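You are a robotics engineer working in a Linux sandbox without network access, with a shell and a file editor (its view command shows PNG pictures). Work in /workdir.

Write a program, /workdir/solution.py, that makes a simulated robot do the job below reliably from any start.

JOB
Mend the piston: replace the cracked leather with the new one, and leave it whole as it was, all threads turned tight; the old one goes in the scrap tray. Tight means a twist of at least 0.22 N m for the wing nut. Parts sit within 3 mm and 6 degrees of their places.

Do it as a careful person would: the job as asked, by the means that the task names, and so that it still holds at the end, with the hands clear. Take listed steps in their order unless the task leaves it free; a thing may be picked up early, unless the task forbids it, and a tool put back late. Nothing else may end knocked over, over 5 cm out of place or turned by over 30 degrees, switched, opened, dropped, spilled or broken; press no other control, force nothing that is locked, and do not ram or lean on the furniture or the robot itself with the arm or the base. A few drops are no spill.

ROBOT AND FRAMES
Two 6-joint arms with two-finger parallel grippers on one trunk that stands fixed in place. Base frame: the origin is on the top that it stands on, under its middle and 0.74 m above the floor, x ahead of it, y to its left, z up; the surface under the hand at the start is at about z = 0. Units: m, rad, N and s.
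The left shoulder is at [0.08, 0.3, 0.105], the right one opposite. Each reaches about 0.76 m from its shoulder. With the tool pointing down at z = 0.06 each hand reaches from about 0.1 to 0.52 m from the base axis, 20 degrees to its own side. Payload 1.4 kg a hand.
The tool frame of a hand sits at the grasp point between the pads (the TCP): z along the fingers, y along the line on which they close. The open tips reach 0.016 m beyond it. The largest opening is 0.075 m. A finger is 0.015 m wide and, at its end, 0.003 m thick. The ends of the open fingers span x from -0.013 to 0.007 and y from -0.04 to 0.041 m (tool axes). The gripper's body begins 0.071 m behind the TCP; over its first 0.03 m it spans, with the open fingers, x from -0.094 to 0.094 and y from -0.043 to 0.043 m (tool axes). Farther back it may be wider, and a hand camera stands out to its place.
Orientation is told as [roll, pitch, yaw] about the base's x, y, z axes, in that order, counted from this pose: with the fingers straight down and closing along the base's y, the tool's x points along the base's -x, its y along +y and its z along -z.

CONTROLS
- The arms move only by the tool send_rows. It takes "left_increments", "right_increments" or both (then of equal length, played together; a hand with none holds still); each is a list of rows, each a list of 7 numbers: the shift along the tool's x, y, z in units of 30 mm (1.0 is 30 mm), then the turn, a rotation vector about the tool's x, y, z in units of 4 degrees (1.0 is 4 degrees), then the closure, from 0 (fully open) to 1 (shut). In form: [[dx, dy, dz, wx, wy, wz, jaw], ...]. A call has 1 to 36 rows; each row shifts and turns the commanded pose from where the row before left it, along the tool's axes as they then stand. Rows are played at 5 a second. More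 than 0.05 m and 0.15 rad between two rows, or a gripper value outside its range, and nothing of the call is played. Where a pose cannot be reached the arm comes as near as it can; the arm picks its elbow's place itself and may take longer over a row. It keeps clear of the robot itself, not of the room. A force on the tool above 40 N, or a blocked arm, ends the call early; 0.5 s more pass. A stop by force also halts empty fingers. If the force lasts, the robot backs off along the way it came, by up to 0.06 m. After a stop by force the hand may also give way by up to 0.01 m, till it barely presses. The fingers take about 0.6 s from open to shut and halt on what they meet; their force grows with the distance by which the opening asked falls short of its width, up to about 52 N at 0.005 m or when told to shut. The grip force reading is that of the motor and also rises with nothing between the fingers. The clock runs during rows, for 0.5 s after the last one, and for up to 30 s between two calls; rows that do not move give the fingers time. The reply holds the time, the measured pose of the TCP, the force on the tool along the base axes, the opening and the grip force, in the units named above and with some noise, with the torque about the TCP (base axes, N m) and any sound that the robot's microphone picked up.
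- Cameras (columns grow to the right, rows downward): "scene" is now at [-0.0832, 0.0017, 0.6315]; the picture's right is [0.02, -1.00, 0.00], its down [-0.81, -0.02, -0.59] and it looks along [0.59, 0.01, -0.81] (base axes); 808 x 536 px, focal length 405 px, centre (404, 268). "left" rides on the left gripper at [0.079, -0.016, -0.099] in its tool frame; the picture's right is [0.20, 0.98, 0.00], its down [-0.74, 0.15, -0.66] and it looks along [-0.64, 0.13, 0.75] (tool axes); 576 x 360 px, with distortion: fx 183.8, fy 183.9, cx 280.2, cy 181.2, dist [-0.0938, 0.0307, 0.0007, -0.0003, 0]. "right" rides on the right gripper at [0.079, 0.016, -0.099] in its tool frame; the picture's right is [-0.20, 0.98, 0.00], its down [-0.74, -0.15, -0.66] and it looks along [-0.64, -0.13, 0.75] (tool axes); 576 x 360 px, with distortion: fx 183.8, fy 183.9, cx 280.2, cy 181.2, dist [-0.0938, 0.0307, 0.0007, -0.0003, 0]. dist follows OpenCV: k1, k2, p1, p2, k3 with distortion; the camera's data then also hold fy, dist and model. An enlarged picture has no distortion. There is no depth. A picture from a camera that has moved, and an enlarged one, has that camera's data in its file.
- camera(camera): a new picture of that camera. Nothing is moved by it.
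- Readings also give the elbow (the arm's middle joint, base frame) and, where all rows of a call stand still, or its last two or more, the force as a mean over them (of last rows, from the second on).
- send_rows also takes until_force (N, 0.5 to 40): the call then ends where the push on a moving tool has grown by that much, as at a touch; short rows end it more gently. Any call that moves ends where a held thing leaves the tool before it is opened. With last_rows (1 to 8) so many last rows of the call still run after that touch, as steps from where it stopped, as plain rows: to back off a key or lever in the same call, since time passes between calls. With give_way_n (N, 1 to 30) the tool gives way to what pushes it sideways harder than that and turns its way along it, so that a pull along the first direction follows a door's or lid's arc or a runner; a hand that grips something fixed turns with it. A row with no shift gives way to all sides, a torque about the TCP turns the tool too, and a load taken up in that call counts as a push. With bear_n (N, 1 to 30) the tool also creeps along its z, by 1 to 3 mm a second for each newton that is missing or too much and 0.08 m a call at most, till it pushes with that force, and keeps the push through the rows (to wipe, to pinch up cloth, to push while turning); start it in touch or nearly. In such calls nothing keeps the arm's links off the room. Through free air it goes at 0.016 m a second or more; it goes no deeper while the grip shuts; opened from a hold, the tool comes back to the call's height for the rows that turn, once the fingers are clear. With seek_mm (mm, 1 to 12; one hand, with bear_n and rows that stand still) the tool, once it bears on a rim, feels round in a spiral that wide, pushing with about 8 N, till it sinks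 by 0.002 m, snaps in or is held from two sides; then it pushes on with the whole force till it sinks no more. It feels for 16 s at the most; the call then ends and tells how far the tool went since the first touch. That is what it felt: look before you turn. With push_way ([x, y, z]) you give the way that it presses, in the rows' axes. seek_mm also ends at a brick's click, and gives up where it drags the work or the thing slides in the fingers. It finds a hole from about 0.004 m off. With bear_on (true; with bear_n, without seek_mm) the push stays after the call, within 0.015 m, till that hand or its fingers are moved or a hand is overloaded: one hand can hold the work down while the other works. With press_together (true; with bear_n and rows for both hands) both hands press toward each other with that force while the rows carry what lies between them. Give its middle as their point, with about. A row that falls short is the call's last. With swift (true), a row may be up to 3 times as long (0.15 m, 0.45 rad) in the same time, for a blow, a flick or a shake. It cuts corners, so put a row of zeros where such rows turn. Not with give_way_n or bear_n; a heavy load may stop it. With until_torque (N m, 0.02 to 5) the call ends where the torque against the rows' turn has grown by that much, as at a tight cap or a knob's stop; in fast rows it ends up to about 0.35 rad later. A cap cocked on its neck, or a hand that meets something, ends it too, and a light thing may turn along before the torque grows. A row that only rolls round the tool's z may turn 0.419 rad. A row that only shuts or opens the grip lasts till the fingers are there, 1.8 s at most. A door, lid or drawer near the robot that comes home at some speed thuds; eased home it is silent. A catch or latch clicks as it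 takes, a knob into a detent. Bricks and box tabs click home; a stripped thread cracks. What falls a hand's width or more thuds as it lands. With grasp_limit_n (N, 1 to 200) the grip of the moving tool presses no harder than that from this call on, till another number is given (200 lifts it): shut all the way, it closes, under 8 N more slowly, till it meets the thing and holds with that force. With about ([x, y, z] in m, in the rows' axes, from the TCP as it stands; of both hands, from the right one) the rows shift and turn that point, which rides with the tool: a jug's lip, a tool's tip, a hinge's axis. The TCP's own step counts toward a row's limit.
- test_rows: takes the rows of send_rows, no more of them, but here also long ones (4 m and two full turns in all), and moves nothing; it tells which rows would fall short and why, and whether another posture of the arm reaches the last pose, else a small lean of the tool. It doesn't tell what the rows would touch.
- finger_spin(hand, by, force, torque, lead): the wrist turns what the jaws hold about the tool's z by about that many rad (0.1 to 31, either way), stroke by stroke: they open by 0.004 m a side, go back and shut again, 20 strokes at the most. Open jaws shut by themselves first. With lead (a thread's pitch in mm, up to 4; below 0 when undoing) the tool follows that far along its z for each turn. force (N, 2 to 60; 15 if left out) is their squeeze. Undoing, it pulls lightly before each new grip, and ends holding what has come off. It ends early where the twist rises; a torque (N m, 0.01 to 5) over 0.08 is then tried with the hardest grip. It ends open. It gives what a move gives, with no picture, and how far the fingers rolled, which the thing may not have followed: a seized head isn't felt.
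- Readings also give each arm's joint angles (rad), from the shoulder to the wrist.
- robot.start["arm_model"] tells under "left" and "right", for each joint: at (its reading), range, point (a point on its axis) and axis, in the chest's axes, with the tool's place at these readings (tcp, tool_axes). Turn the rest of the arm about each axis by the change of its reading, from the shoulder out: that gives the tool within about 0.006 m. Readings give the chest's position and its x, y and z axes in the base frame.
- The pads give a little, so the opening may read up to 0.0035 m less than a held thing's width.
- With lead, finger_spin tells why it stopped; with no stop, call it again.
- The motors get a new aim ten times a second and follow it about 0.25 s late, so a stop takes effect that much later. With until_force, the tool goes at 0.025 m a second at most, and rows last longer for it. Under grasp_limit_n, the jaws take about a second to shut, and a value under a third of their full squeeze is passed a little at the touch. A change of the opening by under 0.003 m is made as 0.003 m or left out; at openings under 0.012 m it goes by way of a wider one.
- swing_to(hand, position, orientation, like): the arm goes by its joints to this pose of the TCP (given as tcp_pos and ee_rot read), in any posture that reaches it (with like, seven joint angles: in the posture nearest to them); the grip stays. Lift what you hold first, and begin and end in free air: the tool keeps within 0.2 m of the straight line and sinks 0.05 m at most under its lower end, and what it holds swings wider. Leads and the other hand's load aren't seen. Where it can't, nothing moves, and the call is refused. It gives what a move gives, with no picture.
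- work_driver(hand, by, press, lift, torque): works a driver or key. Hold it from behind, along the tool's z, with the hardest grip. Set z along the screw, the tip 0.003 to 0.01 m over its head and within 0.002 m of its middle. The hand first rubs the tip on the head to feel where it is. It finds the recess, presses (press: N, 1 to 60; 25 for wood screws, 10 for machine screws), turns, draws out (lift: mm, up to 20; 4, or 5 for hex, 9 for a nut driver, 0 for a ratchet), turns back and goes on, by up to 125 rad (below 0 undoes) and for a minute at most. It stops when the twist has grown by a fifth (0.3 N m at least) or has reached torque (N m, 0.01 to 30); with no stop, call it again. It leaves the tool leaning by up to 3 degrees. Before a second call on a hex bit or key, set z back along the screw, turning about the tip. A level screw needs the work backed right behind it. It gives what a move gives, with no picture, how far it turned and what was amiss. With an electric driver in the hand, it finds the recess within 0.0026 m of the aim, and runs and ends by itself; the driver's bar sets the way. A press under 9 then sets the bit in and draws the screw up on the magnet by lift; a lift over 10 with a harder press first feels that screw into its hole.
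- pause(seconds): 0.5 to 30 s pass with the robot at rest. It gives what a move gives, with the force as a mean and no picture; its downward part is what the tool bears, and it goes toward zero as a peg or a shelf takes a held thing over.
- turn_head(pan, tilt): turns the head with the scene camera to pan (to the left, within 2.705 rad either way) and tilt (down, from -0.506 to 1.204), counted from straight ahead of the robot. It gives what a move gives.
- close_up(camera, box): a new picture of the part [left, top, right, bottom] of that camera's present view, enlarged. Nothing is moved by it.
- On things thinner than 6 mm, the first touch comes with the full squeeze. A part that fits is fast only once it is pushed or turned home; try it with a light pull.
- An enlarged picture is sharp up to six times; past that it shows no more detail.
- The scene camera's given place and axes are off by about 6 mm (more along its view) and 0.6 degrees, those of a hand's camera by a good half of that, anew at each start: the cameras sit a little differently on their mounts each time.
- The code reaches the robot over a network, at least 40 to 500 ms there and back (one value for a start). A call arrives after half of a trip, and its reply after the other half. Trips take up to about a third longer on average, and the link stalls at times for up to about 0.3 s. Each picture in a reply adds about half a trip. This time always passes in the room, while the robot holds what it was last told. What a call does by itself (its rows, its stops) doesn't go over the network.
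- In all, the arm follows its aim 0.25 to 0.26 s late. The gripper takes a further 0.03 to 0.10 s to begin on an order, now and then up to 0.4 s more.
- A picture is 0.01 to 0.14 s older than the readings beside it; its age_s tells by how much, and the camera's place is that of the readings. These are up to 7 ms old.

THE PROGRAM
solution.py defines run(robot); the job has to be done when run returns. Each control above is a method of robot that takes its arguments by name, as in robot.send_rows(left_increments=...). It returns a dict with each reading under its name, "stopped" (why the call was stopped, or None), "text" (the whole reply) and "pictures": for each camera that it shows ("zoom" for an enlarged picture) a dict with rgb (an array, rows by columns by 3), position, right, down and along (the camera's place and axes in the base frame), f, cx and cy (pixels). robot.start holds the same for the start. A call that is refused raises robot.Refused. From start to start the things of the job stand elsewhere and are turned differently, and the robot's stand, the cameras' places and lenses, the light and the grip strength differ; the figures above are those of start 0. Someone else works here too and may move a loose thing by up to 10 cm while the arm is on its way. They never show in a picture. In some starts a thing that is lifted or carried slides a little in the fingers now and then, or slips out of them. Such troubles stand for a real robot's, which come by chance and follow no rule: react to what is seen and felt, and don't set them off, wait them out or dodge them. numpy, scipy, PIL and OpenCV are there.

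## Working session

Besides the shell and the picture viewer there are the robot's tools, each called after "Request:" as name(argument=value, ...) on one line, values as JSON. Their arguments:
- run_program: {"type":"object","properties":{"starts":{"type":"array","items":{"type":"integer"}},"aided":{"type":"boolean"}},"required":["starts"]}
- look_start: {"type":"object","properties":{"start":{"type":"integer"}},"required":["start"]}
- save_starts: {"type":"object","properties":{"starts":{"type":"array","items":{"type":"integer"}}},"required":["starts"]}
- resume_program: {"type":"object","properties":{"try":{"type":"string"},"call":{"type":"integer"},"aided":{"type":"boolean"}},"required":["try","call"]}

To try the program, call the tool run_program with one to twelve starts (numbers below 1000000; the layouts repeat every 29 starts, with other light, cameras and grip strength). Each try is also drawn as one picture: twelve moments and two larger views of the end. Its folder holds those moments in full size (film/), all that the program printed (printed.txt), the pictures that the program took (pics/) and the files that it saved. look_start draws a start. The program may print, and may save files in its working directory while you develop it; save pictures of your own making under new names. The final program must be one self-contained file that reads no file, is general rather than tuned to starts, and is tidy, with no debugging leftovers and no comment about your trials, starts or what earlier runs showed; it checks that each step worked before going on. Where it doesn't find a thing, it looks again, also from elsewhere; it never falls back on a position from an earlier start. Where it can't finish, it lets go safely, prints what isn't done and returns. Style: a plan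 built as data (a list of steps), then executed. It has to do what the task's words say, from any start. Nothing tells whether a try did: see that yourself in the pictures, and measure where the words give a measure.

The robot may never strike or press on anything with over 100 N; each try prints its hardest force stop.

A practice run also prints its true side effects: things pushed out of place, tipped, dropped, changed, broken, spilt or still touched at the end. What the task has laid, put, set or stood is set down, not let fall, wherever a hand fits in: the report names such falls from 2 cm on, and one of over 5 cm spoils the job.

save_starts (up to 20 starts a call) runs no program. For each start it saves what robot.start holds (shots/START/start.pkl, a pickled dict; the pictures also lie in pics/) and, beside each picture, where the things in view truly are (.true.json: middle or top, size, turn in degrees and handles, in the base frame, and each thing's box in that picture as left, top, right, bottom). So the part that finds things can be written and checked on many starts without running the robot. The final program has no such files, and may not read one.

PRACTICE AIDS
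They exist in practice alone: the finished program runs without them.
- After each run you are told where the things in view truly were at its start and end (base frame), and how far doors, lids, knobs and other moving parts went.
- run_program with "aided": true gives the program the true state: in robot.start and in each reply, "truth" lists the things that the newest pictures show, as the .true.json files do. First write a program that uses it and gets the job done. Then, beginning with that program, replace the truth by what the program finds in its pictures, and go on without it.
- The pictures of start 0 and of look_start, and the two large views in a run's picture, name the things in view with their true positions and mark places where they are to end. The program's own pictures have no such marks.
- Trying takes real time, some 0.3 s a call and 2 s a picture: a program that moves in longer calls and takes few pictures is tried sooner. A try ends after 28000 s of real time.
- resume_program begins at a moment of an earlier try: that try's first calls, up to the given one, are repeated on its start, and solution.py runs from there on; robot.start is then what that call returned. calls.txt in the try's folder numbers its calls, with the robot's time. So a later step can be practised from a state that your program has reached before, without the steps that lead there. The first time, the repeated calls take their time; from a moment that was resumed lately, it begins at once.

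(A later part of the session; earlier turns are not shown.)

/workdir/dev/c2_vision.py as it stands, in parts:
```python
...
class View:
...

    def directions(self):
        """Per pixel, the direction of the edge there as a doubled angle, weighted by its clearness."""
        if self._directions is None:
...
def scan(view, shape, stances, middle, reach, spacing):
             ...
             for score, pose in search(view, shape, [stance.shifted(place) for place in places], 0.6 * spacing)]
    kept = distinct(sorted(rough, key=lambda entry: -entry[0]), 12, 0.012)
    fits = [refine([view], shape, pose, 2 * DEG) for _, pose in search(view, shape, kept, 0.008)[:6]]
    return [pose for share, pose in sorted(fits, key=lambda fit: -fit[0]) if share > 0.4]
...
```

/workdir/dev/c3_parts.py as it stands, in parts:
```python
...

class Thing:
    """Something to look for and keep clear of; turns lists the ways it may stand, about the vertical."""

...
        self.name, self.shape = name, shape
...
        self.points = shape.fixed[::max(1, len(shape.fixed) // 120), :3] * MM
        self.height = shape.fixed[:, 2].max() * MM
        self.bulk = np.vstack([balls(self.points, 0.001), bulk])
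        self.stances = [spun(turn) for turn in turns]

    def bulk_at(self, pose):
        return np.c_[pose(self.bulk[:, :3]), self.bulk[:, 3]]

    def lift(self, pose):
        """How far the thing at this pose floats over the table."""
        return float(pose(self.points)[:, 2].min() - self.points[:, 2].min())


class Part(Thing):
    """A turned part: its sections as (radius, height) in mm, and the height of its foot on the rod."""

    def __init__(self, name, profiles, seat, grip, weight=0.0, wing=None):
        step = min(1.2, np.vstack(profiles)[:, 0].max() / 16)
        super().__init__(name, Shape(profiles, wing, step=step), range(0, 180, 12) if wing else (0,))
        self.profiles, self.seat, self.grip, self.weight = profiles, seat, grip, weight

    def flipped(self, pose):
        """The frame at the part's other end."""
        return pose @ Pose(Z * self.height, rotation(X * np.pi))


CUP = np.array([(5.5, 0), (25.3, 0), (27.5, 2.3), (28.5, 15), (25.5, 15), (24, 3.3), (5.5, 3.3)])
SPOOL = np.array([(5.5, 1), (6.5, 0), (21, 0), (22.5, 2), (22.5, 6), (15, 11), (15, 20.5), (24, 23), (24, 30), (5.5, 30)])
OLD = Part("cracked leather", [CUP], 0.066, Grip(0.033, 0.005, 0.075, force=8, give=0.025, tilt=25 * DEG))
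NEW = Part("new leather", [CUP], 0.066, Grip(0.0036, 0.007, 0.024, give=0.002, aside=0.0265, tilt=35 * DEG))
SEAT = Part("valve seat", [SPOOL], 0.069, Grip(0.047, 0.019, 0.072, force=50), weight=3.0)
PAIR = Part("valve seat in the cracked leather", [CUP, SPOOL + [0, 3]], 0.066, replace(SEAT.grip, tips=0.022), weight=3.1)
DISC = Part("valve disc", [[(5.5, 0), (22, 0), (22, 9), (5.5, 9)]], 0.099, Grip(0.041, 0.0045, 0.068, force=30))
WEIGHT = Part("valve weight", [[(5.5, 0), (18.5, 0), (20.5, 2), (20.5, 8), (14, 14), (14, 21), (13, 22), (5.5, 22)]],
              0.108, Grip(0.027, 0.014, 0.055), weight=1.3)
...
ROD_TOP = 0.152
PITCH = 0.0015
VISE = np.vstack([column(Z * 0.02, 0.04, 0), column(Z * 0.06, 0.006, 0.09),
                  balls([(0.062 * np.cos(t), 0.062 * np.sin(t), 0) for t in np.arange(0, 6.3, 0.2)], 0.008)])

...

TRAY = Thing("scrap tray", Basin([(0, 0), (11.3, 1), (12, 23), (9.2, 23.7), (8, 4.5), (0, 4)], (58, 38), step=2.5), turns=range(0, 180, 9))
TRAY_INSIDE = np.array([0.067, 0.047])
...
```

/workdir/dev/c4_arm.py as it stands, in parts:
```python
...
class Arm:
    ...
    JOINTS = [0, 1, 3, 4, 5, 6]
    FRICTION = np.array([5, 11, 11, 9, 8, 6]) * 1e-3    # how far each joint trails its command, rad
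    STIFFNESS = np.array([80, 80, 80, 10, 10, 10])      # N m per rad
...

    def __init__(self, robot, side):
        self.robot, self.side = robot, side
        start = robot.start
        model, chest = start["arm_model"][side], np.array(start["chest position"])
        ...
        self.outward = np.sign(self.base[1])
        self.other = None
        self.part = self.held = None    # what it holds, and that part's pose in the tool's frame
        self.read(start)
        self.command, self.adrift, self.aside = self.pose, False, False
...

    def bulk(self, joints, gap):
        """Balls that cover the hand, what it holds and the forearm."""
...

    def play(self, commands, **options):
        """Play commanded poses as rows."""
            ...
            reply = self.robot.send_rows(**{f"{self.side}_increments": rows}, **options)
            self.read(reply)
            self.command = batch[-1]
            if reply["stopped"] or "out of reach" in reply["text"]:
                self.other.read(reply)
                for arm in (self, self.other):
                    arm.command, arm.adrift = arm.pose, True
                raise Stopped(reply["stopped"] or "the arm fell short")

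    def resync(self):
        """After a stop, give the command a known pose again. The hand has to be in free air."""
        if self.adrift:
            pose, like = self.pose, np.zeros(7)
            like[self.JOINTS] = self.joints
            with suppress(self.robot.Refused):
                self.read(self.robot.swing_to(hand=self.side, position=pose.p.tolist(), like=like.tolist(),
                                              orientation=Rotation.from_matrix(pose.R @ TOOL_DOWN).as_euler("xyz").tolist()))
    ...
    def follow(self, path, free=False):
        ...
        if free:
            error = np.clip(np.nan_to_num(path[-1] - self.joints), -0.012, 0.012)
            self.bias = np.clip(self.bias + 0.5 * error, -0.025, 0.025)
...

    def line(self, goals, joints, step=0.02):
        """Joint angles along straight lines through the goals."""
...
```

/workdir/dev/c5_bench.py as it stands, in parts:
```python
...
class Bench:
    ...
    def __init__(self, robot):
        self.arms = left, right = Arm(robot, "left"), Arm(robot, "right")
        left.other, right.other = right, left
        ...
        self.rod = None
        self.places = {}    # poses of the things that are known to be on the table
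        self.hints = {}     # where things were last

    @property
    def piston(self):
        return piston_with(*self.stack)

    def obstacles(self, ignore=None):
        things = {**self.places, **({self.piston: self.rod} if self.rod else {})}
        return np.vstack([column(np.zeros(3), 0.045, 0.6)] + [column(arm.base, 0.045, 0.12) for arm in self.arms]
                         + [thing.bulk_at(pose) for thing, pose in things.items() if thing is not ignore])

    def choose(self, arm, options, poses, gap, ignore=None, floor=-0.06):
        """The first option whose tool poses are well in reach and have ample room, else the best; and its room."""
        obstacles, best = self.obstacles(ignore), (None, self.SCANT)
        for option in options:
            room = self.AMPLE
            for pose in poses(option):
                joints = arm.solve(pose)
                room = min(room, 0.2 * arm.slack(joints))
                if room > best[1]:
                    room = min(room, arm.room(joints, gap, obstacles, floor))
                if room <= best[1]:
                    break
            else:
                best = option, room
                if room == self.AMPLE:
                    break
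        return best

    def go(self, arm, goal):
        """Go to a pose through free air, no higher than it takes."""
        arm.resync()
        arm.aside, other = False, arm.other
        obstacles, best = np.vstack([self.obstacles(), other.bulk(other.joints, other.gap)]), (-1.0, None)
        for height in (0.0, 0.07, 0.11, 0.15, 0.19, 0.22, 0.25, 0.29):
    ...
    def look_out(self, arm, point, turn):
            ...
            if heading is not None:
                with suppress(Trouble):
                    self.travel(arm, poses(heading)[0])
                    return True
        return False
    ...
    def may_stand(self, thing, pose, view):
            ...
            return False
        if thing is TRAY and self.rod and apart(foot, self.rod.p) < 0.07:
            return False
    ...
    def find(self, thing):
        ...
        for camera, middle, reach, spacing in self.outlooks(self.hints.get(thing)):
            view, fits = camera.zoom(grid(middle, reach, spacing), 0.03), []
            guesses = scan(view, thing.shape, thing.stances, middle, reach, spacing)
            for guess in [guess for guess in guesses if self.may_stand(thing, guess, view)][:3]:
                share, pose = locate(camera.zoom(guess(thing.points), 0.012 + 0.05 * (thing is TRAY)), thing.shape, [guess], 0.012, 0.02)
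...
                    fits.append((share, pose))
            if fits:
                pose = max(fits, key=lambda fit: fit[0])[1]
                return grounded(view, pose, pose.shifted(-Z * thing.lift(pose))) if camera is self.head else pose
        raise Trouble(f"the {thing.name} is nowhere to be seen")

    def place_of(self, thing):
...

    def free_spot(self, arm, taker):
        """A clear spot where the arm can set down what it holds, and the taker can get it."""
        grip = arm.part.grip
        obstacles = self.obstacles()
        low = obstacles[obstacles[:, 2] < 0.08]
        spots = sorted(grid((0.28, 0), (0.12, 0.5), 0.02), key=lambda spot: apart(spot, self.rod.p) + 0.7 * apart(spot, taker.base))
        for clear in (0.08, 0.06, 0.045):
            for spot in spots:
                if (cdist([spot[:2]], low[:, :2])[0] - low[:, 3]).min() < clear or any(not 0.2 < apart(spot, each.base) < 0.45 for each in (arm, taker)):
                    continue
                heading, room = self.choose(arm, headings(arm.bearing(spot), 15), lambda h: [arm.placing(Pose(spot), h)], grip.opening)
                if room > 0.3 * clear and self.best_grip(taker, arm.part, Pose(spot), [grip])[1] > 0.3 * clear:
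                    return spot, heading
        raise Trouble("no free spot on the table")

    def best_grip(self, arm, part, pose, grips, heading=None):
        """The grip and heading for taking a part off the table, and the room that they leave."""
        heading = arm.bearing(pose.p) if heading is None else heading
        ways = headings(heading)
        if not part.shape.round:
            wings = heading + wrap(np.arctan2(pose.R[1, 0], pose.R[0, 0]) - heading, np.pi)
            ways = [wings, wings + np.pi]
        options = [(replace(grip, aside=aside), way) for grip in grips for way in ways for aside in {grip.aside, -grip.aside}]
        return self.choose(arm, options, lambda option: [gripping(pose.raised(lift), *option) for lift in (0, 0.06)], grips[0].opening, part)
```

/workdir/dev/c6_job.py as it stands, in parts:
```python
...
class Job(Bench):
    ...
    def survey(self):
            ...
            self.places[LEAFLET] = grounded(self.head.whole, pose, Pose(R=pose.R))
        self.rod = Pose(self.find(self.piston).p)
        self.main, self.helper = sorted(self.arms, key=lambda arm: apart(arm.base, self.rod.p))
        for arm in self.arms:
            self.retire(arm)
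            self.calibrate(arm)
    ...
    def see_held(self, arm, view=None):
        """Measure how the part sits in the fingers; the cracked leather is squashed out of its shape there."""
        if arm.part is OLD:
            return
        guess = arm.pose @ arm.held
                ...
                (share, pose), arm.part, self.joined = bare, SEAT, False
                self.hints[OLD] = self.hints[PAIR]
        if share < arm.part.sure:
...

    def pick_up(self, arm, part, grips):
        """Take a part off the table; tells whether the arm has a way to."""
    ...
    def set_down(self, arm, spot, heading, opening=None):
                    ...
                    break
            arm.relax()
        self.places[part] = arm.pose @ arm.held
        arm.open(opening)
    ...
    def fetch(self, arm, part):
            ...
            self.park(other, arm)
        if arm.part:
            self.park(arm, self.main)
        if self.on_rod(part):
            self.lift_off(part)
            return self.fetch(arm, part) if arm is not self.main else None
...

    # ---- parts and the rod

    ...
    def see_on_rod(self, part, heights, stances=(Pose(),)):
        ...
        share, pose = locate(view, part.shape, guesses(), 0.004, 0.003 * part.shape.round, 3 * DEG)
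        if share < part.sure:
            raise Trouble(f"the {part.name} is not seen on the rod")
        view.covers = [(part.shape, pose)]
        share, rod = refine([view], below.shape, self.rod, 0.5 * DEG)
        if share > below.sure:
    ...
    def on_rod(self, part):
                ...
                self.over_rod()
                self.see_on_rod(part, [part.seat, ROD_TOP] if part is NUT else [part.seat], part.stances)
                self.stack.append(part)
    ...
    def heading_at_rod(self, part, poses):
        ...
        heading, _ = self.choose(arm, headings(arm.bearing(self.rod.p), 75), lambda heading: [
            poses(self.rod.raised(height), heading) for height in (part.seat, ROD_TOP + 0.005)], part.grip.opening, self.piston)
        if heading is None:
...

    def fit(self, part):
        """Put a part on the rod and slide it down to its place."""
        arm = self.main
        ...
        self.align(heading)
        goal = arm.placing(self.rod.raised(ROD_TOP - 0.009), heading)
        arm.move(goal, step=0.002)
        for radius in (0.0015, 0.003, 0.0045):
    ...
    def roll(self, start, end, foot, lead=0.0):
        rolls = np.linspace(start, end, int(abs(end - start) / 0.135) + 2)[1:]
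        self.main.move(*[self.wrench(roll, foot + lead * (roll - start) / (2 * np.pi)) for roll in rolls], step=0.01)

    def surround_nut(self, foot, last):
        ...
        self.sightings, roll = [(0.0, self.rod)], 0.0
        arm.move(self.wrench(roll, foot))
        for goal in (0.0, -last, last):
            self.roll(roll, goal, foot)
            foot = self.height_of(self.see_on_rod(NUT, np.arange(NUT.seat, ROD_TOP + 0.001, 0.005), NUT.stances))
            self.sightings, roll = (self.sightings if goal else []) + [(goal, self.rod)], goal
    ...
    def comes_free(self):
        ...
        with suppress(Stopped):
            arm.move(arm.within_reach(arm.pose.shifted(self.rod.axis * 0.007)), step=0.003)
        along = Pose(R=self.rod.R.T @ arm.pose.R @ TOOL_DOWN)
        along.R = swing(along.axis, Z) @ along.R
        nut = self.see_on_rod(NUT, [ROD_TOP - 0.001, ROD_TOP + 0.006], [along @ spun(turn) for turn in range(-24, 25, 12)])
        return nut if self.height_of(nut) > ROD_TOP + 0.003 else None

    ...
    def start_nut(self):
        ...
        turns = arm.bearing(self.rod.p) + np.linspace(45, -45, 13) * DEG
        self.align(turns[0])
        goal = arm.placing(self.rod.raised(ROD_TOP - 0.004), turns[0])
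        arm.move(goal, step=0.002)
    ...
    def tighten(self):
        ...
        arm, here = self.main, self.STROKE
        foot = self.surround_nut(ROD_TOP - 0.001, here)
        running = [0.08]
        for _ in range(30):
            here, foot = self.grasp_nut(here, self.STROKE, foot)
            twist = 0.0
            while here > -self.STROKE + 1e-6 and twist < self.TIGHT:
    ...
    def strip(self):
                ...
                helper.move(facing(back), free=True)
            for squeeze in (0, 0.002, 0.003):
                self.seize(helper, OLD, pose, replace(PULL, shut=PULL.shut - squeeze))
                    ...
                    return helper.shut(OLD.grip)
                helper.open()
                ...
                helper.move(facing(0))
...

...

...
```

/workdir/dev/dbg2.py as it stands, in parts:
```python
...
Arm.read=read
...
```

```bash
cd /workdir/dev && mkdir -p bak/c && cp c*.py bak/c/ && cat > e.py <<'EOF'
from ed import *
# ---------------- vision
sub('c2_vision.py','''    def directions(self):
''','''    def warmth(self, points):
        """How much redder the picture is at these points than on the whole."""
        here, whole = [np.median(colours.reshape(-1, 3), 0) + 4 for colours in (self.sample(self.project(points)[None]), self.image[::8, ::8])]
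        return float(np.log(here[0] / here[2] * whole[2] / whole[0]))

    def directions(self):
''')
sub('c2_vision.py',"refine([view], shape, pose, 2 * DEG) for","refine([view], shape, pose, 4 * DEG) for")
sub('c2_vision.py',"key=lambda entry: -entry[0]), 12, 0.012)","key=lambda entry: -entry[0]), 16, 0.012)")
sub('c2_vision.py',"search(view, shape, kept, 0.008)[:6]]","search(view, shape, kept, 0.008)[:8]]")
# ---------------- parts
cut('c3_parts.py','class Thing:','TRAY = Thing','''class Thing:
    """Something to look for and keep clear of; turns lists the ways it may stand, about the vertical."""

    def __init__(self, name, shape, turns=(0,), bulk=np.zeros((0, 4)), sure=0.45):
        self.name, self.shape = name, shape
        self.sure = sure    # the share of its edges that has to agree with a picture
        self.points = shape.fixed[::max(1, len(shape.fixed) // 120), :3] * MM
        self.height = shape.fixed[:, 2].max() * MM
        self.bulk = np.vstack([balls(self.points, 0.001), bulk])
        self.stances, self.fallen = [spun(turn) for turn in turns], []

    def bulk_at(self, pose):
        return np.c_[pose(self.bulk[:, :3]), self.bulk[:, 3]]

    def base(self, pose):
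        """The point under the thing's middle, as low as its lowest edge."""
        return np.r_[pose(Z * self.height / 2)[:2], pose(self.points)[:, 2].min()]

    def lift(self, pose):
        """How far the thing at this pose floats over the table."""
        return float(self.base(pose)[2] - self.points[:, 2].min())


class Part(Thing):
    """A turned part: its sections as (radius, height) in mm, and the height of its foot on the rod.

    It may fall over by any of the given angles; it is then taken with the second grip."""

    def __init__(self, name, profiles, seat, grip, falls=(), fallen_grip=None, weight=0.0, wing=None, sure=0.45):
        step = min(1.2, np.vstack(profiles)[:, 0].max() / 16)
        super().__init__(name, Shape(profiles, wing, step=step), range(0, 180, 12) if wing else (0,), sure=sure)
        self.profiles, self.seat, self.weight = profiles, seat, weight
        self.grip, self.fallen_grip = grip, fallen_grip
        lying = [spun(turn) @ Pose(R=rotation(X * fall * DEG)) for fall in falls for turn in range(0, 360 if fall < 180 else 1, 20)]
        self.fallen = [pose.shifted(-self.base(pose)) for pose in lying]

    def flipped(self, pose):
        """The frame at the part's other end."""
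        return pose @ Pose(Z * self.height, rotation(X * np.pi))

    def handle(self, pose):
        """The upright frame that a grip on the part counts from."""
        if upright(pose):
            return pose
        x, y, z = pose(Z * self.fallen_grip.tips)
        return Pose((x, y, max(z - 0.004, self.base(pose)[2] + 0.003) - self.fallen_grip.tips))


def upright(pose):
    return pose.axis[2] > 0.8


CUP = np.array([(5.5, 0), (25.3, 0), (27.5, 2.3), (28.5, 15), (25.5, 15), (24, 3.3), (5.5, 3.3)])
SPOOL = np.array([(5.5, 1), (6.5, 0), (21, 0), (22.5, 2), (22.5, 6), (15, 11), (15, 20.5), (24, 23), (24, 30), (5.5, 30)])
SQUASH = Grip(0.033, 0.005, 0.075, force=8, give=0.025, tilt=25 * DEG)      # across a leather
PULL = replace(SQUASH, width=0.052, force=15, give=0.006, shut=0.05)        # the same, without pinching the seat in it
OLD = Part("cracked leather", [CUP], 0.066, SQUASH, [180], SQUASH, sure=0.3)
NEW = Part("new leather", [CUP], 0.066, Grip(0.0036, 0.007, 0.024, give=0.002, aside=0.0265, tilt=35 * DEG), [180], SQUASH)
SEAT = Part("valve seat", [SPOOL], 0.069, Grip(0.047, 0.019, 0.072, force=50),
            [86, 180], Grip(0.046, 0.0265, 0.072, force=50), weight=3.0)
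PAIR = Part("valve seat in the cracked leather", [CUP, SPOOL + [0, 3]], 0.066, replace(SEAT.grip, tips=0.022),
            [104, 180], Grip(0.05, 0.0295, 0.075, force=50, give=0.008), weight=3.1)
DISC = Part("valve disc", [[(5.5, 0), (22, 0), (22, 9), (5.5, 9)]], 0.099, Grip(0.0425, 0.0045, 0.068, force=9, give=0.003),
            [90], Grip(0.0425, 0.0045, 0.068, force=9))
WEIGHT = Part("valve weight", [[(5.5, 0), (18.5, 0), (20.5, 2), (20.5, 8), (14, 14), (14, 21), (13, 22), (5.5, 22)]], 0.108,
              Grip(0.027, 0.014, 0.055), [117, 180], Grip(0.04, 0.005, 0.066, force=50), weight=1.3)
COLLAR = Part("collar", [[(5.5, 0), (9.8, 0), (10.5, 0.7), (10.5, 11.3), (9.8, 12), (5.5, 12)]], 0.130,
              Grip(0.020, 0.003, 0.048), [90], Grip(0.020, 0.006, 0.046))
NUT = Part("wing nut", [[(5.25, 0), (12, 0), (9.5, 13), (5.25, 13)]], 0.142, Grip(0.023, 0.002, 0.052),
           [101, 124], Grip(0.048, 0.016, 0.072, give=0.006), wing=[(11.3, 4), (24, 11.5), (25, 22), (18.5, 24), (9.5, 13)])

ROD = [(0, 57.5), (24, 57.5), (24, 66), (5, 66), (5, 135), (5, 148.5), (4, 149), (4, 152), (0, 152)]
ROD_TOP = 0.152
PITCH = 0.0015
VISE = Thing("vise", Shape(lines=[[(33, 59.5, 8), (-33, 59.5, 8), (-33, -59.5, 8), (33, -59.5, 8), (33, 59.5, 8)]], step=3), range(0, 180, 6),
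             np.vstack([balls([(x, y, 0.022) for x in (-0.007, 0.007) for y in (-0.014, 0, 0.014)], 0.02), column(Z * 0.04, 0.006, 0.11)]))


@lru_cache(None)
def piston_with(*parts):
    """The rod with these parts on it; only what is round is looked for."""
    profiles = [np.array(profile) + [0, part.seat / MM] for part in parts for profile in part.profiles]
    return Thing("piston", Shape([ROD] + profiles), bulk=np.vstack([VISE.bulk] + [column(Z * 0.157, 0.025, 0)] * (NUT in parts)), sure=0.35)


''')
# ---------------- arm
sub('c4_arm.py',"np.array([5, 11, 11, 9, 8, 6])","np.array([6, 10, 11, 8, 6, 4])")
sub('c4_arm.py',"""    def __init__(self, robot, side):
        self.robot, self.side = robot, side
""","""    def __init__(self, robot, side, hints):
        self.robot, self.side, self.hints = robot, side, hints
""")
sub('c4_arm.py',"        self.other = None\n","        self.other = None\n        self.barred = []                # poses that the robot would not take\n")
cut('c4_arm.py','    def bulk(self','    def play','''    def resting(self, spot):
        """Tool poses that rest the held part on the spot, as nearly upright as the hand can get it."""
        axis = self.held.axis * (-np.sign(self.held.axis[2]) if self.part is OLD else 1)
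        tilt = max(np.arange(-55, 41) * DEG, key=lambda tilt: (hand_axes(0, tilt) @ axis)[2])
        R = hand_axes(0, tilt)
        stands = angle(R @ axis, Z) < 12 * DEG
        R = swing(R @ axis, Z) @ R if stands else R
        turns = (0, 15, -15, 45, -45) if stands and tilt > -5 * DEG else (90, -90, 75, -75)
        axes = [Pose(R=rotation(Z * (self.bearing(spot) + turn * DEG)) @ R) for turn in turns]
        return [pose.shifted(spot - self.part.base(pose @ self.held)) for pose in axes]

    def bulk(self, joints, gap):
        """Balls that cover the hand with what it holds, the forearm, and the upper arm."""
        pose, _, pivots = self.forward(joints)
        finger = self.FINGER + [0, gap / 2, 0, 0]
        hand = np.vstack([finger, finger * [1, -1, 1, 1], self.BODY, [*self.mount.p, 0.024]]
                         + ([self.part.bulk_at(self.held)[::3]] if self.part else []))
        return (np.c_[pose(hand[:, :3]), hand[:, 3]], balls([*np.linspace(pivots[2], pivots[3], 6), pivots[4]], 0.04),
                balls(np.linspace(pivots[1], pivots[2], 10), 0.048))

    def room(self, joints, gap, obstacles, floor=0.0):
        """How far the arm stays from the obstacles, from itself and from the table."""
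        hand, forearm, upper_arm = self.bulk(joints, gap)
        own = np.vstack([hand, forearm])
        return min(clearance(own, obstacles), clearance(hand, upper_arm), float((own[:, 2] - own[:, 3]).min()) - floor)

''')
sub('c3_parts.py','class Thing:','''def clearance(a, b):
    return float((cdist(a[:, :3], b[:, :3]) - a[:, 3:] - b[:, 3]).min())


class Thing:''')
cut('c4_arm.py','            self.read(reply)\n            self.command = batch','    def resync','''            self.read(reply)
            self.other.read(reply)
            self.command, short = batch[-1], "out of reach" in reply["text"]
            self.barred += batch[-1:] * short
            trouble = reply["stopped"] or short and "the arm fell short"
            for arm in (self, self.other):
                if trouble:
                    arm.command, arm.adrift = arm.pose, True
            if self.part and self.gap < min(0.4 * self.part.grip.width, 0.006):
                trouble = f"the {self.part.name} slipped from the fingers"
                self.hints[self.part], self.part = self.pose.p, None
            if trouble:
                raise Stopped(trouble)

''')
cut('c4_arm.py','            error = np.clip(np.nan_to_num','    def line','''            error = np.nan_to_num(path[-1] - self.joints)
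            self.bias = np.clip(self.bias + 0.6 * np.clip(error, -0.025, 0.025), -0.045, 0.045)
            self.friction = np.clip(self.friction + 0.25 * np.clip(error, -0.005, 0.005) * self.way, 0.4 * self.FRICTION, 1.8 * self.FRICTION)

''')
# ---------------- bench
cut('c5_bench.py','        self.arms = left','    @property','''        self.places = {}    # poses of the things that are known to be on the table
        self.hints = {}     # where things were last
        self.arms = left, right = Arm(robot, "left", self.hints), Arm(robot, "right", self.hints)
        left.other, right.other = right, left
        self.head = Camera(robot, "scene")
        self.stack = [PAIR, DISC, WEIGHT, COLLAR, NUT]
        self.rod = None

''')
cut('c5_bench.py','    def obstacles','    def go(','''    def obstacles(self, ignore=None):
        """Balls that cover the head's mast, the arms' feet and all that stands on the table."""
        things = {**self.places, **({self.piston: self.rod} if self.rod else {})}
        feet = [balls(arm.base + np.outer(np.linspace(-0.09, 0.09, 9), Y), 0.06) for arm in self.arms]
        return np.vstack([column(np.zeros(3), 0.052, 0.6), *feet] + [thing.bulk_at(pose) for thing, pose in things.items() if thing is not ignore])

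    def choose(self, arm, options, poses, gap, obstacles=None, floor=-0.06, least=SCANT):
        """The first option whose tool poses are well in reach and have ample room, else the best; and its room."""
        obstacles, best = self.obstacles() if obstacles is None else obstacles, (None, least)
        for option in options:
            room = self.AMPLE
            for pose in poses(option):
                joints = arm.solve(pose)
                barred = any(norm(pose.p - bar.p) < 0.05 and norm(pose.R - bar.R) < 0.15 for bar in arm.barred)
                room = -1.0 if barred or arm.slack(joints) < 0.04 else min(room, 0.2 * arm.slack(joints))
                if room > best[1]:
                    room = min(room, arm.room(joints, gap, obstacles, floor))
                if room <= best[1]:
                    break
            else:
                best = option, room
                if room == self.AMPLE:
                    break
        return best

''')
sub('c5_bench.py',"other.bulk(other.joints, other.gap)]","*other.bulk(other.joints, other.gap)]")
sub('c5_bench.py',"""        if thing is TRAY and self.rod""","""        if thing in (OLD, NEW) and (view.warmth(pose(thing.points * [0.8, 0.8, 1])) > 0.2) != (thing is NEW):
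            return False
        if thing is TRAY and self.rod""")
cut('c5_bench.py','            view, fits = camera.zoom(grid','        raise Trouble(f"the {thing.name} is nowhere','''            view, fits = camera.zoom(grid(middle, reach, spacing), 0.03), []
            guesses = scan(view, thing.shape, thing.stances + thing.fallen, middle, reach, spacing)
            for guess in [guess for guess in guesses if self.may_stand(thing, guess, view)][:4]:
                close = camera.zoom(guess(thing.points), 0.012 + 0.05 * (thing is TRAY))
                share, pose = locate(close, thing.shape, [guess], 0.012, 0.02)
                if share > thing.sure + 0.12 and self.may_stand(thing, pose, view):
                    fits.append((share, pose))
            if fits:
                pose = max(fits, key=lambda fit: fit[0])[1]
                return grounded(view, pose, pose.shifted(-Z * thing.lift(pose))) if camera is self.head else pose
''')
cut('c5_bench.py','    def free_spot',None,'''    def free_spot(self, arm, taker):
        """The pose in which the arm sets down what it holds on a clear spot, where the taker can get it."""
        obstacles = self.obstacles()
        low = obstacles[obstacles[:, 2] < 0.08] * [1, 1, 0, 1]
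        spots = sorted(grid((0.28, 0), (0.12, 0.5), 0.02), key=lambda spot: apart(spot, self.rod.p) + 0.7 * apart(spot, taker.base))
        for clear in (0.08, 0.06, 0.045):
            for spot in spots:
                if clearance(balls([spot], 0), low) > clear and all(0.2 < apart(spot, each.base) < 0.45 for each in (arm, taker)):
                    goal, room = self.choose(arm, arm.resting(spot), lambda pose: [pose], arm.opening, obstacles)
                    if room > 0.25 * clear and self.best_grip(taker, arm.part, Pose(spot), arm.part.grip)[1] > 0.25 * clear:
                        return goal
        raise Trouble("no free spot on the table")

    def best_grip(self, arm, part, pose, grip, heading=None, least=SCANT):
        """The side and heading for taking a part off the table with this grip, and the room that they leave."""
        heading = arm.bearing(pose.p) if heading is None else heading
        along = np.cross(pose.R[:, 0], Z) if part is NUT else pose.axis
        along = np.arctan2(along[1], along[0])
        if abs(pose.axis[2]) < 0.8:     # on its side: the hand comes from its top end
            top = along + np.pi * (np.cos(np.arctan2(pose.axis[1], pose.axis[0]) - along) < 0)
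            ways = [top + np.pi * (grip.tilt > 0)]
        elif part is NUT:
            ways = sorted([along + turn * DEG for turn in (90, -90)], key=lambda way: abs(wrap(way - heading)))
        else:
            ways = headings(heading)
        obstacles = self.obstacles(part)
        return self.choose(arm, [(replace(grip, aside=aside), way) for way in ways for aside in {grip.aside, -grip.aside}],
                           lambda option: [gripping(part.handle(pose).raised(lift), *option) for lift in (0, 0.03, 0.06)], grip.opening,
                           obstacles[obstacles[:, 2] + obstacles[:, 3] > part.base(pose)[2] + 0.005], least=least)


''')
# ---------------- job
sub('c6_job.py',"""        self.rod = Pose(self.find(self.piston).p)
""","""        rod = Pose(self.find(self.piston).p)
        _, plate = locate(self.head.zoom(rod(VISE.points), 0.03), VISE.shape, [rod @ stance for stance in VISE.stances], 0.004, 0, 0.001)
        self.rod = Pose(rod.p, swing(plate.axis, Z) @ plate.R)
""")
sub('c6_job.py','''the cracked leather is squashed out of its shape there."""
        if arm.part is OLD:
''','''a leather that is gripped across is out of shape there."""
        if arm.part is OLD or arm.part is NEW and arm.gap > 0.008:
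''')
sub('c6_job.py',"self.hints[OLD] = self.hints[PAIR]","self.hints[OLD] = self.hints[SEAT] = self.hints[PAIR]")
cut('c6_job.py','    def pick_up','    # ---- parts and the rod','''    def pick_up(self, arm, part, grip, least=Bench.SCANT):
        """Take a part off the table; tells whether the arm has a way to."""
        pose, heading = self.place_of(part), None
        spins = [spun(turn) for turn in range(-24, 25, 12)] if part is NUT else [Pose()]
        for hover, reach in ((0.04, 0.03), (0.008, 0.012)):
            way, _ = self.best_grip(arm, part, pose, grip, heading, least)
            if way is None:
                return False
            grip, heading = way
            if arm.opening != grip.opening or arm.gap < grip.opening - 0.004:
                arm.open(grip.opening)
            goal = gripping(part.handle(pose), grip, heading)
            self.travel(arm, goal.shifted(Z * (pose(part.points)[:, 2].max() + hover - goal(TIP)[2])))
            pose = self.confirm(arm, part, reach, part.stances if reach > 0.02 else spins)
        for _ in range(3):
            arm.move(gripping(part.handle(pose), grip, heading), free=True)
            pose = self.confirm(arm, part, 0.006)
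            if norm(gripping(part.handle(pose), grip, heading)(TIP) - arm.pose(TIP)) < 0.002:
                break
        self.seize(arm, part, pose, grip)
        arm.move(arm.pose.shifted(Z * 0.035))
        self.see_held(arm)
        return True

    def set_down(self, arm, goal, opening=None):
        """Lower the held part till it rests on something, let go and see where it is."""
        part, heights = arm.part, []
        for height in np.arange(0.018, -0.035, -0.003):
            arm.move(goal.shifted(Z * height))
            heights.append(arm.pose.p[2])
            if len(heights) > 2 and heights[-3] - heights[-1] < 0.0025:
                break
        arm.relax()
        pose = self.places[part] = arm.pose @ arm.held
        arm.open(opening)
        arm.move(arm.pose.shifted(Z * (np.ptp(pose(part.points)[:, 2]) + 0.025)), step=0.01)
        with suppress(Trouble):
            self.confirm(arm, part, 0.015)
        self.place_of(part)

    def park(self, arm, taker):
        goal = self.free_spot(arm, taker)
        spot = arm.part.base(goal @ arm.held)
        self.travel(arm, goal.shifted(Z * 0.035))
        with suppress(Stopped, Unseen):
            self.see_held(arm)
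        self.set_down(arm, min(arm.resting(spot), key=lambda pose: norm(pose.R - goal.R)))

    def rescue(self, part, taker):
        """Move a part that lies badly to a free spot, and turn it upright as far as one move can."""
        if upright(self.places[part]):
            grips = [replace(part.grip, tilt=tilt * DEG) for tilt in (20, 0, 40, -20, -45)]
        else:
            grips = [replace(part.fallen_grip, tilt=tilt * DEG) for tilt in (40, -55, -40, 20, -20, 1, -1)]
        near = taker if taker is self.main or part is OLD else taker.other
        for arm, least in ((near, self.SCANT), (near.other, self.SCANT), (self.main, -0.002)):
            for grip in grips:
                if arm.part is None and self.pick_up(arm, part, grip, least):
                    return self.park(arm, taker)
        raise Trouble(f"the {part.name} is out of reach")

    def fetch(self, arm, part):
        """Get a part into this hand, from wherever it is."""
        for _ in range(8):
            if arm.part is part and (part is OLD or arm.held.axis[2] < -0.7):
                return
            if arm.other.part is part:
                self.park(arm.other, arm)
            elif arm.part:
                self.park(arm, self.main)
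            elif self.on_rod(part):
                self.lift_off(part)
            elif not ((upright(self.place_of(part)) or part is OLD) and self.pick_up(arm, part, part.grip)):
                self.rescue(part, arm)
        raise Trouble(f"the {part.name} cannot be got into the hand")

''')
sub('c6_job.py',"        with suppress(Stopped, Unseen):\n","        with suppress(Trouble):\n")
sub('c6_job.py','''        if share < part.sure:
            raise Trouble(f"the {part.name} is not seen on the rod")
''','''        if share < part.sure:
            self.stack, self.hints[part] = [other for other in self.stack if other is not part], self.rod.p
            raise Trouble(f"the {part.name} is not seen on the rod")
''')
sub('c6_job.py',"[part.seat, ROD_TOP] if part is NUT else [part.seat], part.stances)","THREAD if part is NUT else [part.seat], part.stances)")
sub('c6_job.py',"np.arange(NUT.seat, ROD_TOP + 0.001, 0.005)","THREAD")
sub('c3_parts.py',"PITCH = 0.0015\n","PITCH = 0.0015\nTHREAD = np.linspace(NUT.seat, ROD_TOP, 3)      # heights that the nut may have on the rod\n")
sub('c6_job.py',"part.grip.opening, self.piston)","part.grip.opening, self.obstacles(self.piston))")
cut('c6_job.py','        goal = arm.placing(self.rod.raised(ROD_TOP - 0.009), heading)\n','        arm.relax()\n        arm.open()','''        self.enter(heading)
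        height = self.see_both(0.5 * DEG)[2]
        for stage in np.linspace(height, part.seat - 0.003, int((height - part.seat) / 0.03) + 2)[1:]:
            arm.move(arm.placing(self.rod.raised(stage), heading))
            height = self.see_both(1 * DEG)[2]
            if height > max(stage, part.seat) + 0.006:
                raise Trouble(f"the {part.name} is stuck on the rod")
''')
sub('c6_job.py','''    def fit(self, part):
''','''    def enter(self, heading):
        """Get the rod's tip into the held part's hole."""
        arm = self.main

        def sinks(depth):
            arm.move(arm.placing(self.rod.raised(ROD_TOP - depth), heading), step=0.002)
            return self.foot()[2] < ROD_TOP - depth + 0.004

        for radius in (0, 0.0015, 0.003, 0.0045, 0.006):
            if radius:
                self.feel(arm.placing(self.rod.raised(ROD_TOP - 0.008), heading), radius)
            if sinks(0.009) and sinks(0.016):
                return
        raise Trouble(f"the {arm.part.name} did not go onto the rod")

    def fit(self, part):
''')
sub('c6_job.py',"for roll in rolls], step=0.01)","for roll in rolls], step=0.01, free=not lead)")
sub('c6_job.py',"        arm.move(self.wrench(roll, foot))\n","        arm.move(self.wrench(roll, foot), free=True)\n")
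sub('c6_job.py',"self.rod.axis * 0.007)), step=0.003)","self.rod.axis * 0.012)), step=0.003)")
sub('c6_job.py',"[ROD_TOP - 0.001, ROD_TOP + 0.006]","ROD_TOP + np.array([-1, 5, 11]) * MM")
sub('c6_job.py',"self.height_of(nut) > ROD_TOP + 0.003","self.height_of(nut) > ROD_TOP + 0.0015")
sub('c6_job.py',"""        foot = self.surround_nut(ROD_TOP - 0.001, here)
        running = [0.08]
        for _ in range(30):
            here, foot = self.grasp_nut(here, self.STROKE, foot)
""","""        self.start_nut()
        foot = self.surround_nut(ROD_TOP - 0.001, here)
        running = [0.08]
        for stroke in range(30):
            if stroke == 4 and foot > ROD_TOP - 0.0022:
                self.unscrew()
                raise Trouble("the wing nut does not run down the thread")
            here, foot = self.grasp_nut(here, self.STROKE, foot)
""")
sub('c6_job.py',"""        self.align(turns[0])
""","""        self.align(turns[0])
""")
cut('c6_job.py','            for squeeze in (0, 0.002, 0.003)','                helper.open()\n                pose = self.see','''            for squeeze in (0, 0.003, 0):
                self.seize(helper, OLD, pose, replace(PULL, shut=PULL.shut - squeeze))
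                span = holder.pose.p - helper.pose.p
                for back in np.arange(0.005, 0.03, 0.003):
                    with suppress(Stopped):
                        helper.move(facing(back), step=0.002)
                    if (holder.pose.p - helper.pose.p - span) @ pose.axis > 0.0085:
                        break
                with suppress(Trouble):
                    helper.shut(OLD.grip)
                with suppress(Stopped):
                    helper.move(facing(0.035), step=0.003)
                self.see_held(holder)
                if not self.joined:
                    self.hints[OLD] = pose.p
                    return
''')
cut('c6_job.py','            heading, _ = self.choose(arm, headings(arm.bearing(tray.p), 90)','        self.confirm(arm, TRAY, 0.012)','''            across = np.arctan2(tray.R[1, 1], tray.R[0, 1])
            heading, _ = self.choose(arm, sorted(headings(arm.bearing(tray.p), 90), key=lambda way: abs(np.sin(way - across))),
                                     lambda heading: [arm.placing(Pose(tray.p + Z * lift), heading) for lift in (TRAY_FLOOR, hover)], 0.064,
                                     self.obstacles(TRAY))
            if heading is None:
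                raise Trouble("the scrap tray is out of reach")
            self.travel(arm, arm.placing(Pose(tray.p + Z * hover), heading))
            tray = self.confirm(arm, TRAY, reach, [spun(turn) for turn in (-8, 0, 8)])
        self.set_down(arm, arm.placing(Pose(tray.p + Z * TRAY_FLOOR), heading), 0.064)
''')
sub('c6_job.py',"""        self.confirm(arm, TRAY, 0.012)
        if not in_tray():""","""        with suppress(Trouble):
            self.confirm(arm, TRAY, 0.02)
        if not in_tray():""")
cut('c6_job.py','    def set_aside','    def back_off','''    def set_aside(self, part):
        if self.main.part is part or self.on_rod(part):
            self.fetch(self.main, part)
            self.park(self.main, self.main)
        self.place_of(part)

''')
cut('c6_job.py','            if arm.part and arm.gap < min(','            if not arm.part and arm.gap < arm.opening','''            if arm.part:
                with suppress(Stopped):
                    arm.play([arm.command] * 3)
''')
sub('dbg2.py',"pick_up set_down park","pick_up set_down park rescue enter")
sub('dbg2.py',"NUT,TRAY,FINGERS)","NUT,TRAY,FINGERS,VISE)")
sub('dbg2.py',"if extra and any(extra):","if extra and any(extra) and self.side=='left':")
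sub('fake.py',"Arm(s,d)","Arm(s,d,{})")
sub('fake.py',"own=a.bulk(a.q,a.gap)","own=np.vstack(a.bulk(a.q,a.gap)[:2])")
sub('fake.py',"        if shape is FINGERS.shape: return []\n","        if shape is FINGERS.shape: return []\n        if shape is VISE.shape: return [s.rod]\n")
EOF
python3 e.py && ./b.sh dbg2.py && (python3 fake.py "range(0,15)" & python3 fake.py "range(15,29)"; wait) | cut -c1-330 | awk '{ if ($2=="OK" && $0 ~ /\[\] \[\]$/) printf "%s:%s/%s ", $1,$4,$11; else print "\n"$0}'
```

```text
15:1032/(0.023, 0:1031/(0.024, 16:1040/(0.016, 1:1035/(0.012, 
2 FAIL t 487 calls 217 pics 71 cpu 7 (0.017, 'piston', 'fit the new leather') [] ['fit the new leather: no free way for the arm.', 'fit the new leather: no free way for the arm.', 'fit the new leather: no free way for the arm.', 'fit the new leather: no free way for the arm.', 'fit the new leather: no free way for the arm.', 'fi
17:1030/(0.014, 3:1030/(0.021, 18:1041/(0.024, 
4 FAIL t 518 calls 231 pics 73 cpu 8 (0.023, 'piston', 'set the valve disc aside') [] ['fit the new leather: no free way for the arm.', 'fit the new leather: no free way for the arm.', 'fit the new leather: no free way for the arm.', 'fit the new leather: no free way for the arm.', 'fit the new leather: no free way for the arm.'
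19:1036/(0.021, 20:1034/(0.023, 
5 FAIL t 1928 calls 1179 pics 415 cpu 17 (0.023, 'piston', 'fit the valve seat') [] ['start the wing nut on its thread: the wing nut cannot be got into the hand.', 'start the wing nut on its thread: the wing nut cannot be got into the hand.', 'start the wing nut on its thread: the wing nut cannot be got into the hand.', 'start t
21:1039/(0.024, 6:1036/(0.023, 22:1039/(0.023, 7:1044/(0.022, 23:1045/(0.022, 8:1035/(0.021, 24:1024/(0.024, 9:1035/(0.021, 25:1027/(0.023, 10:1040/(0.023, 26:1041/(0.023, 11:1030/(0.023, 27:1047/(0.023, 12:1074/(0.022, 28:1045/(0.024, 13:1033/(0.023, 14:1072/(0.013, 
```

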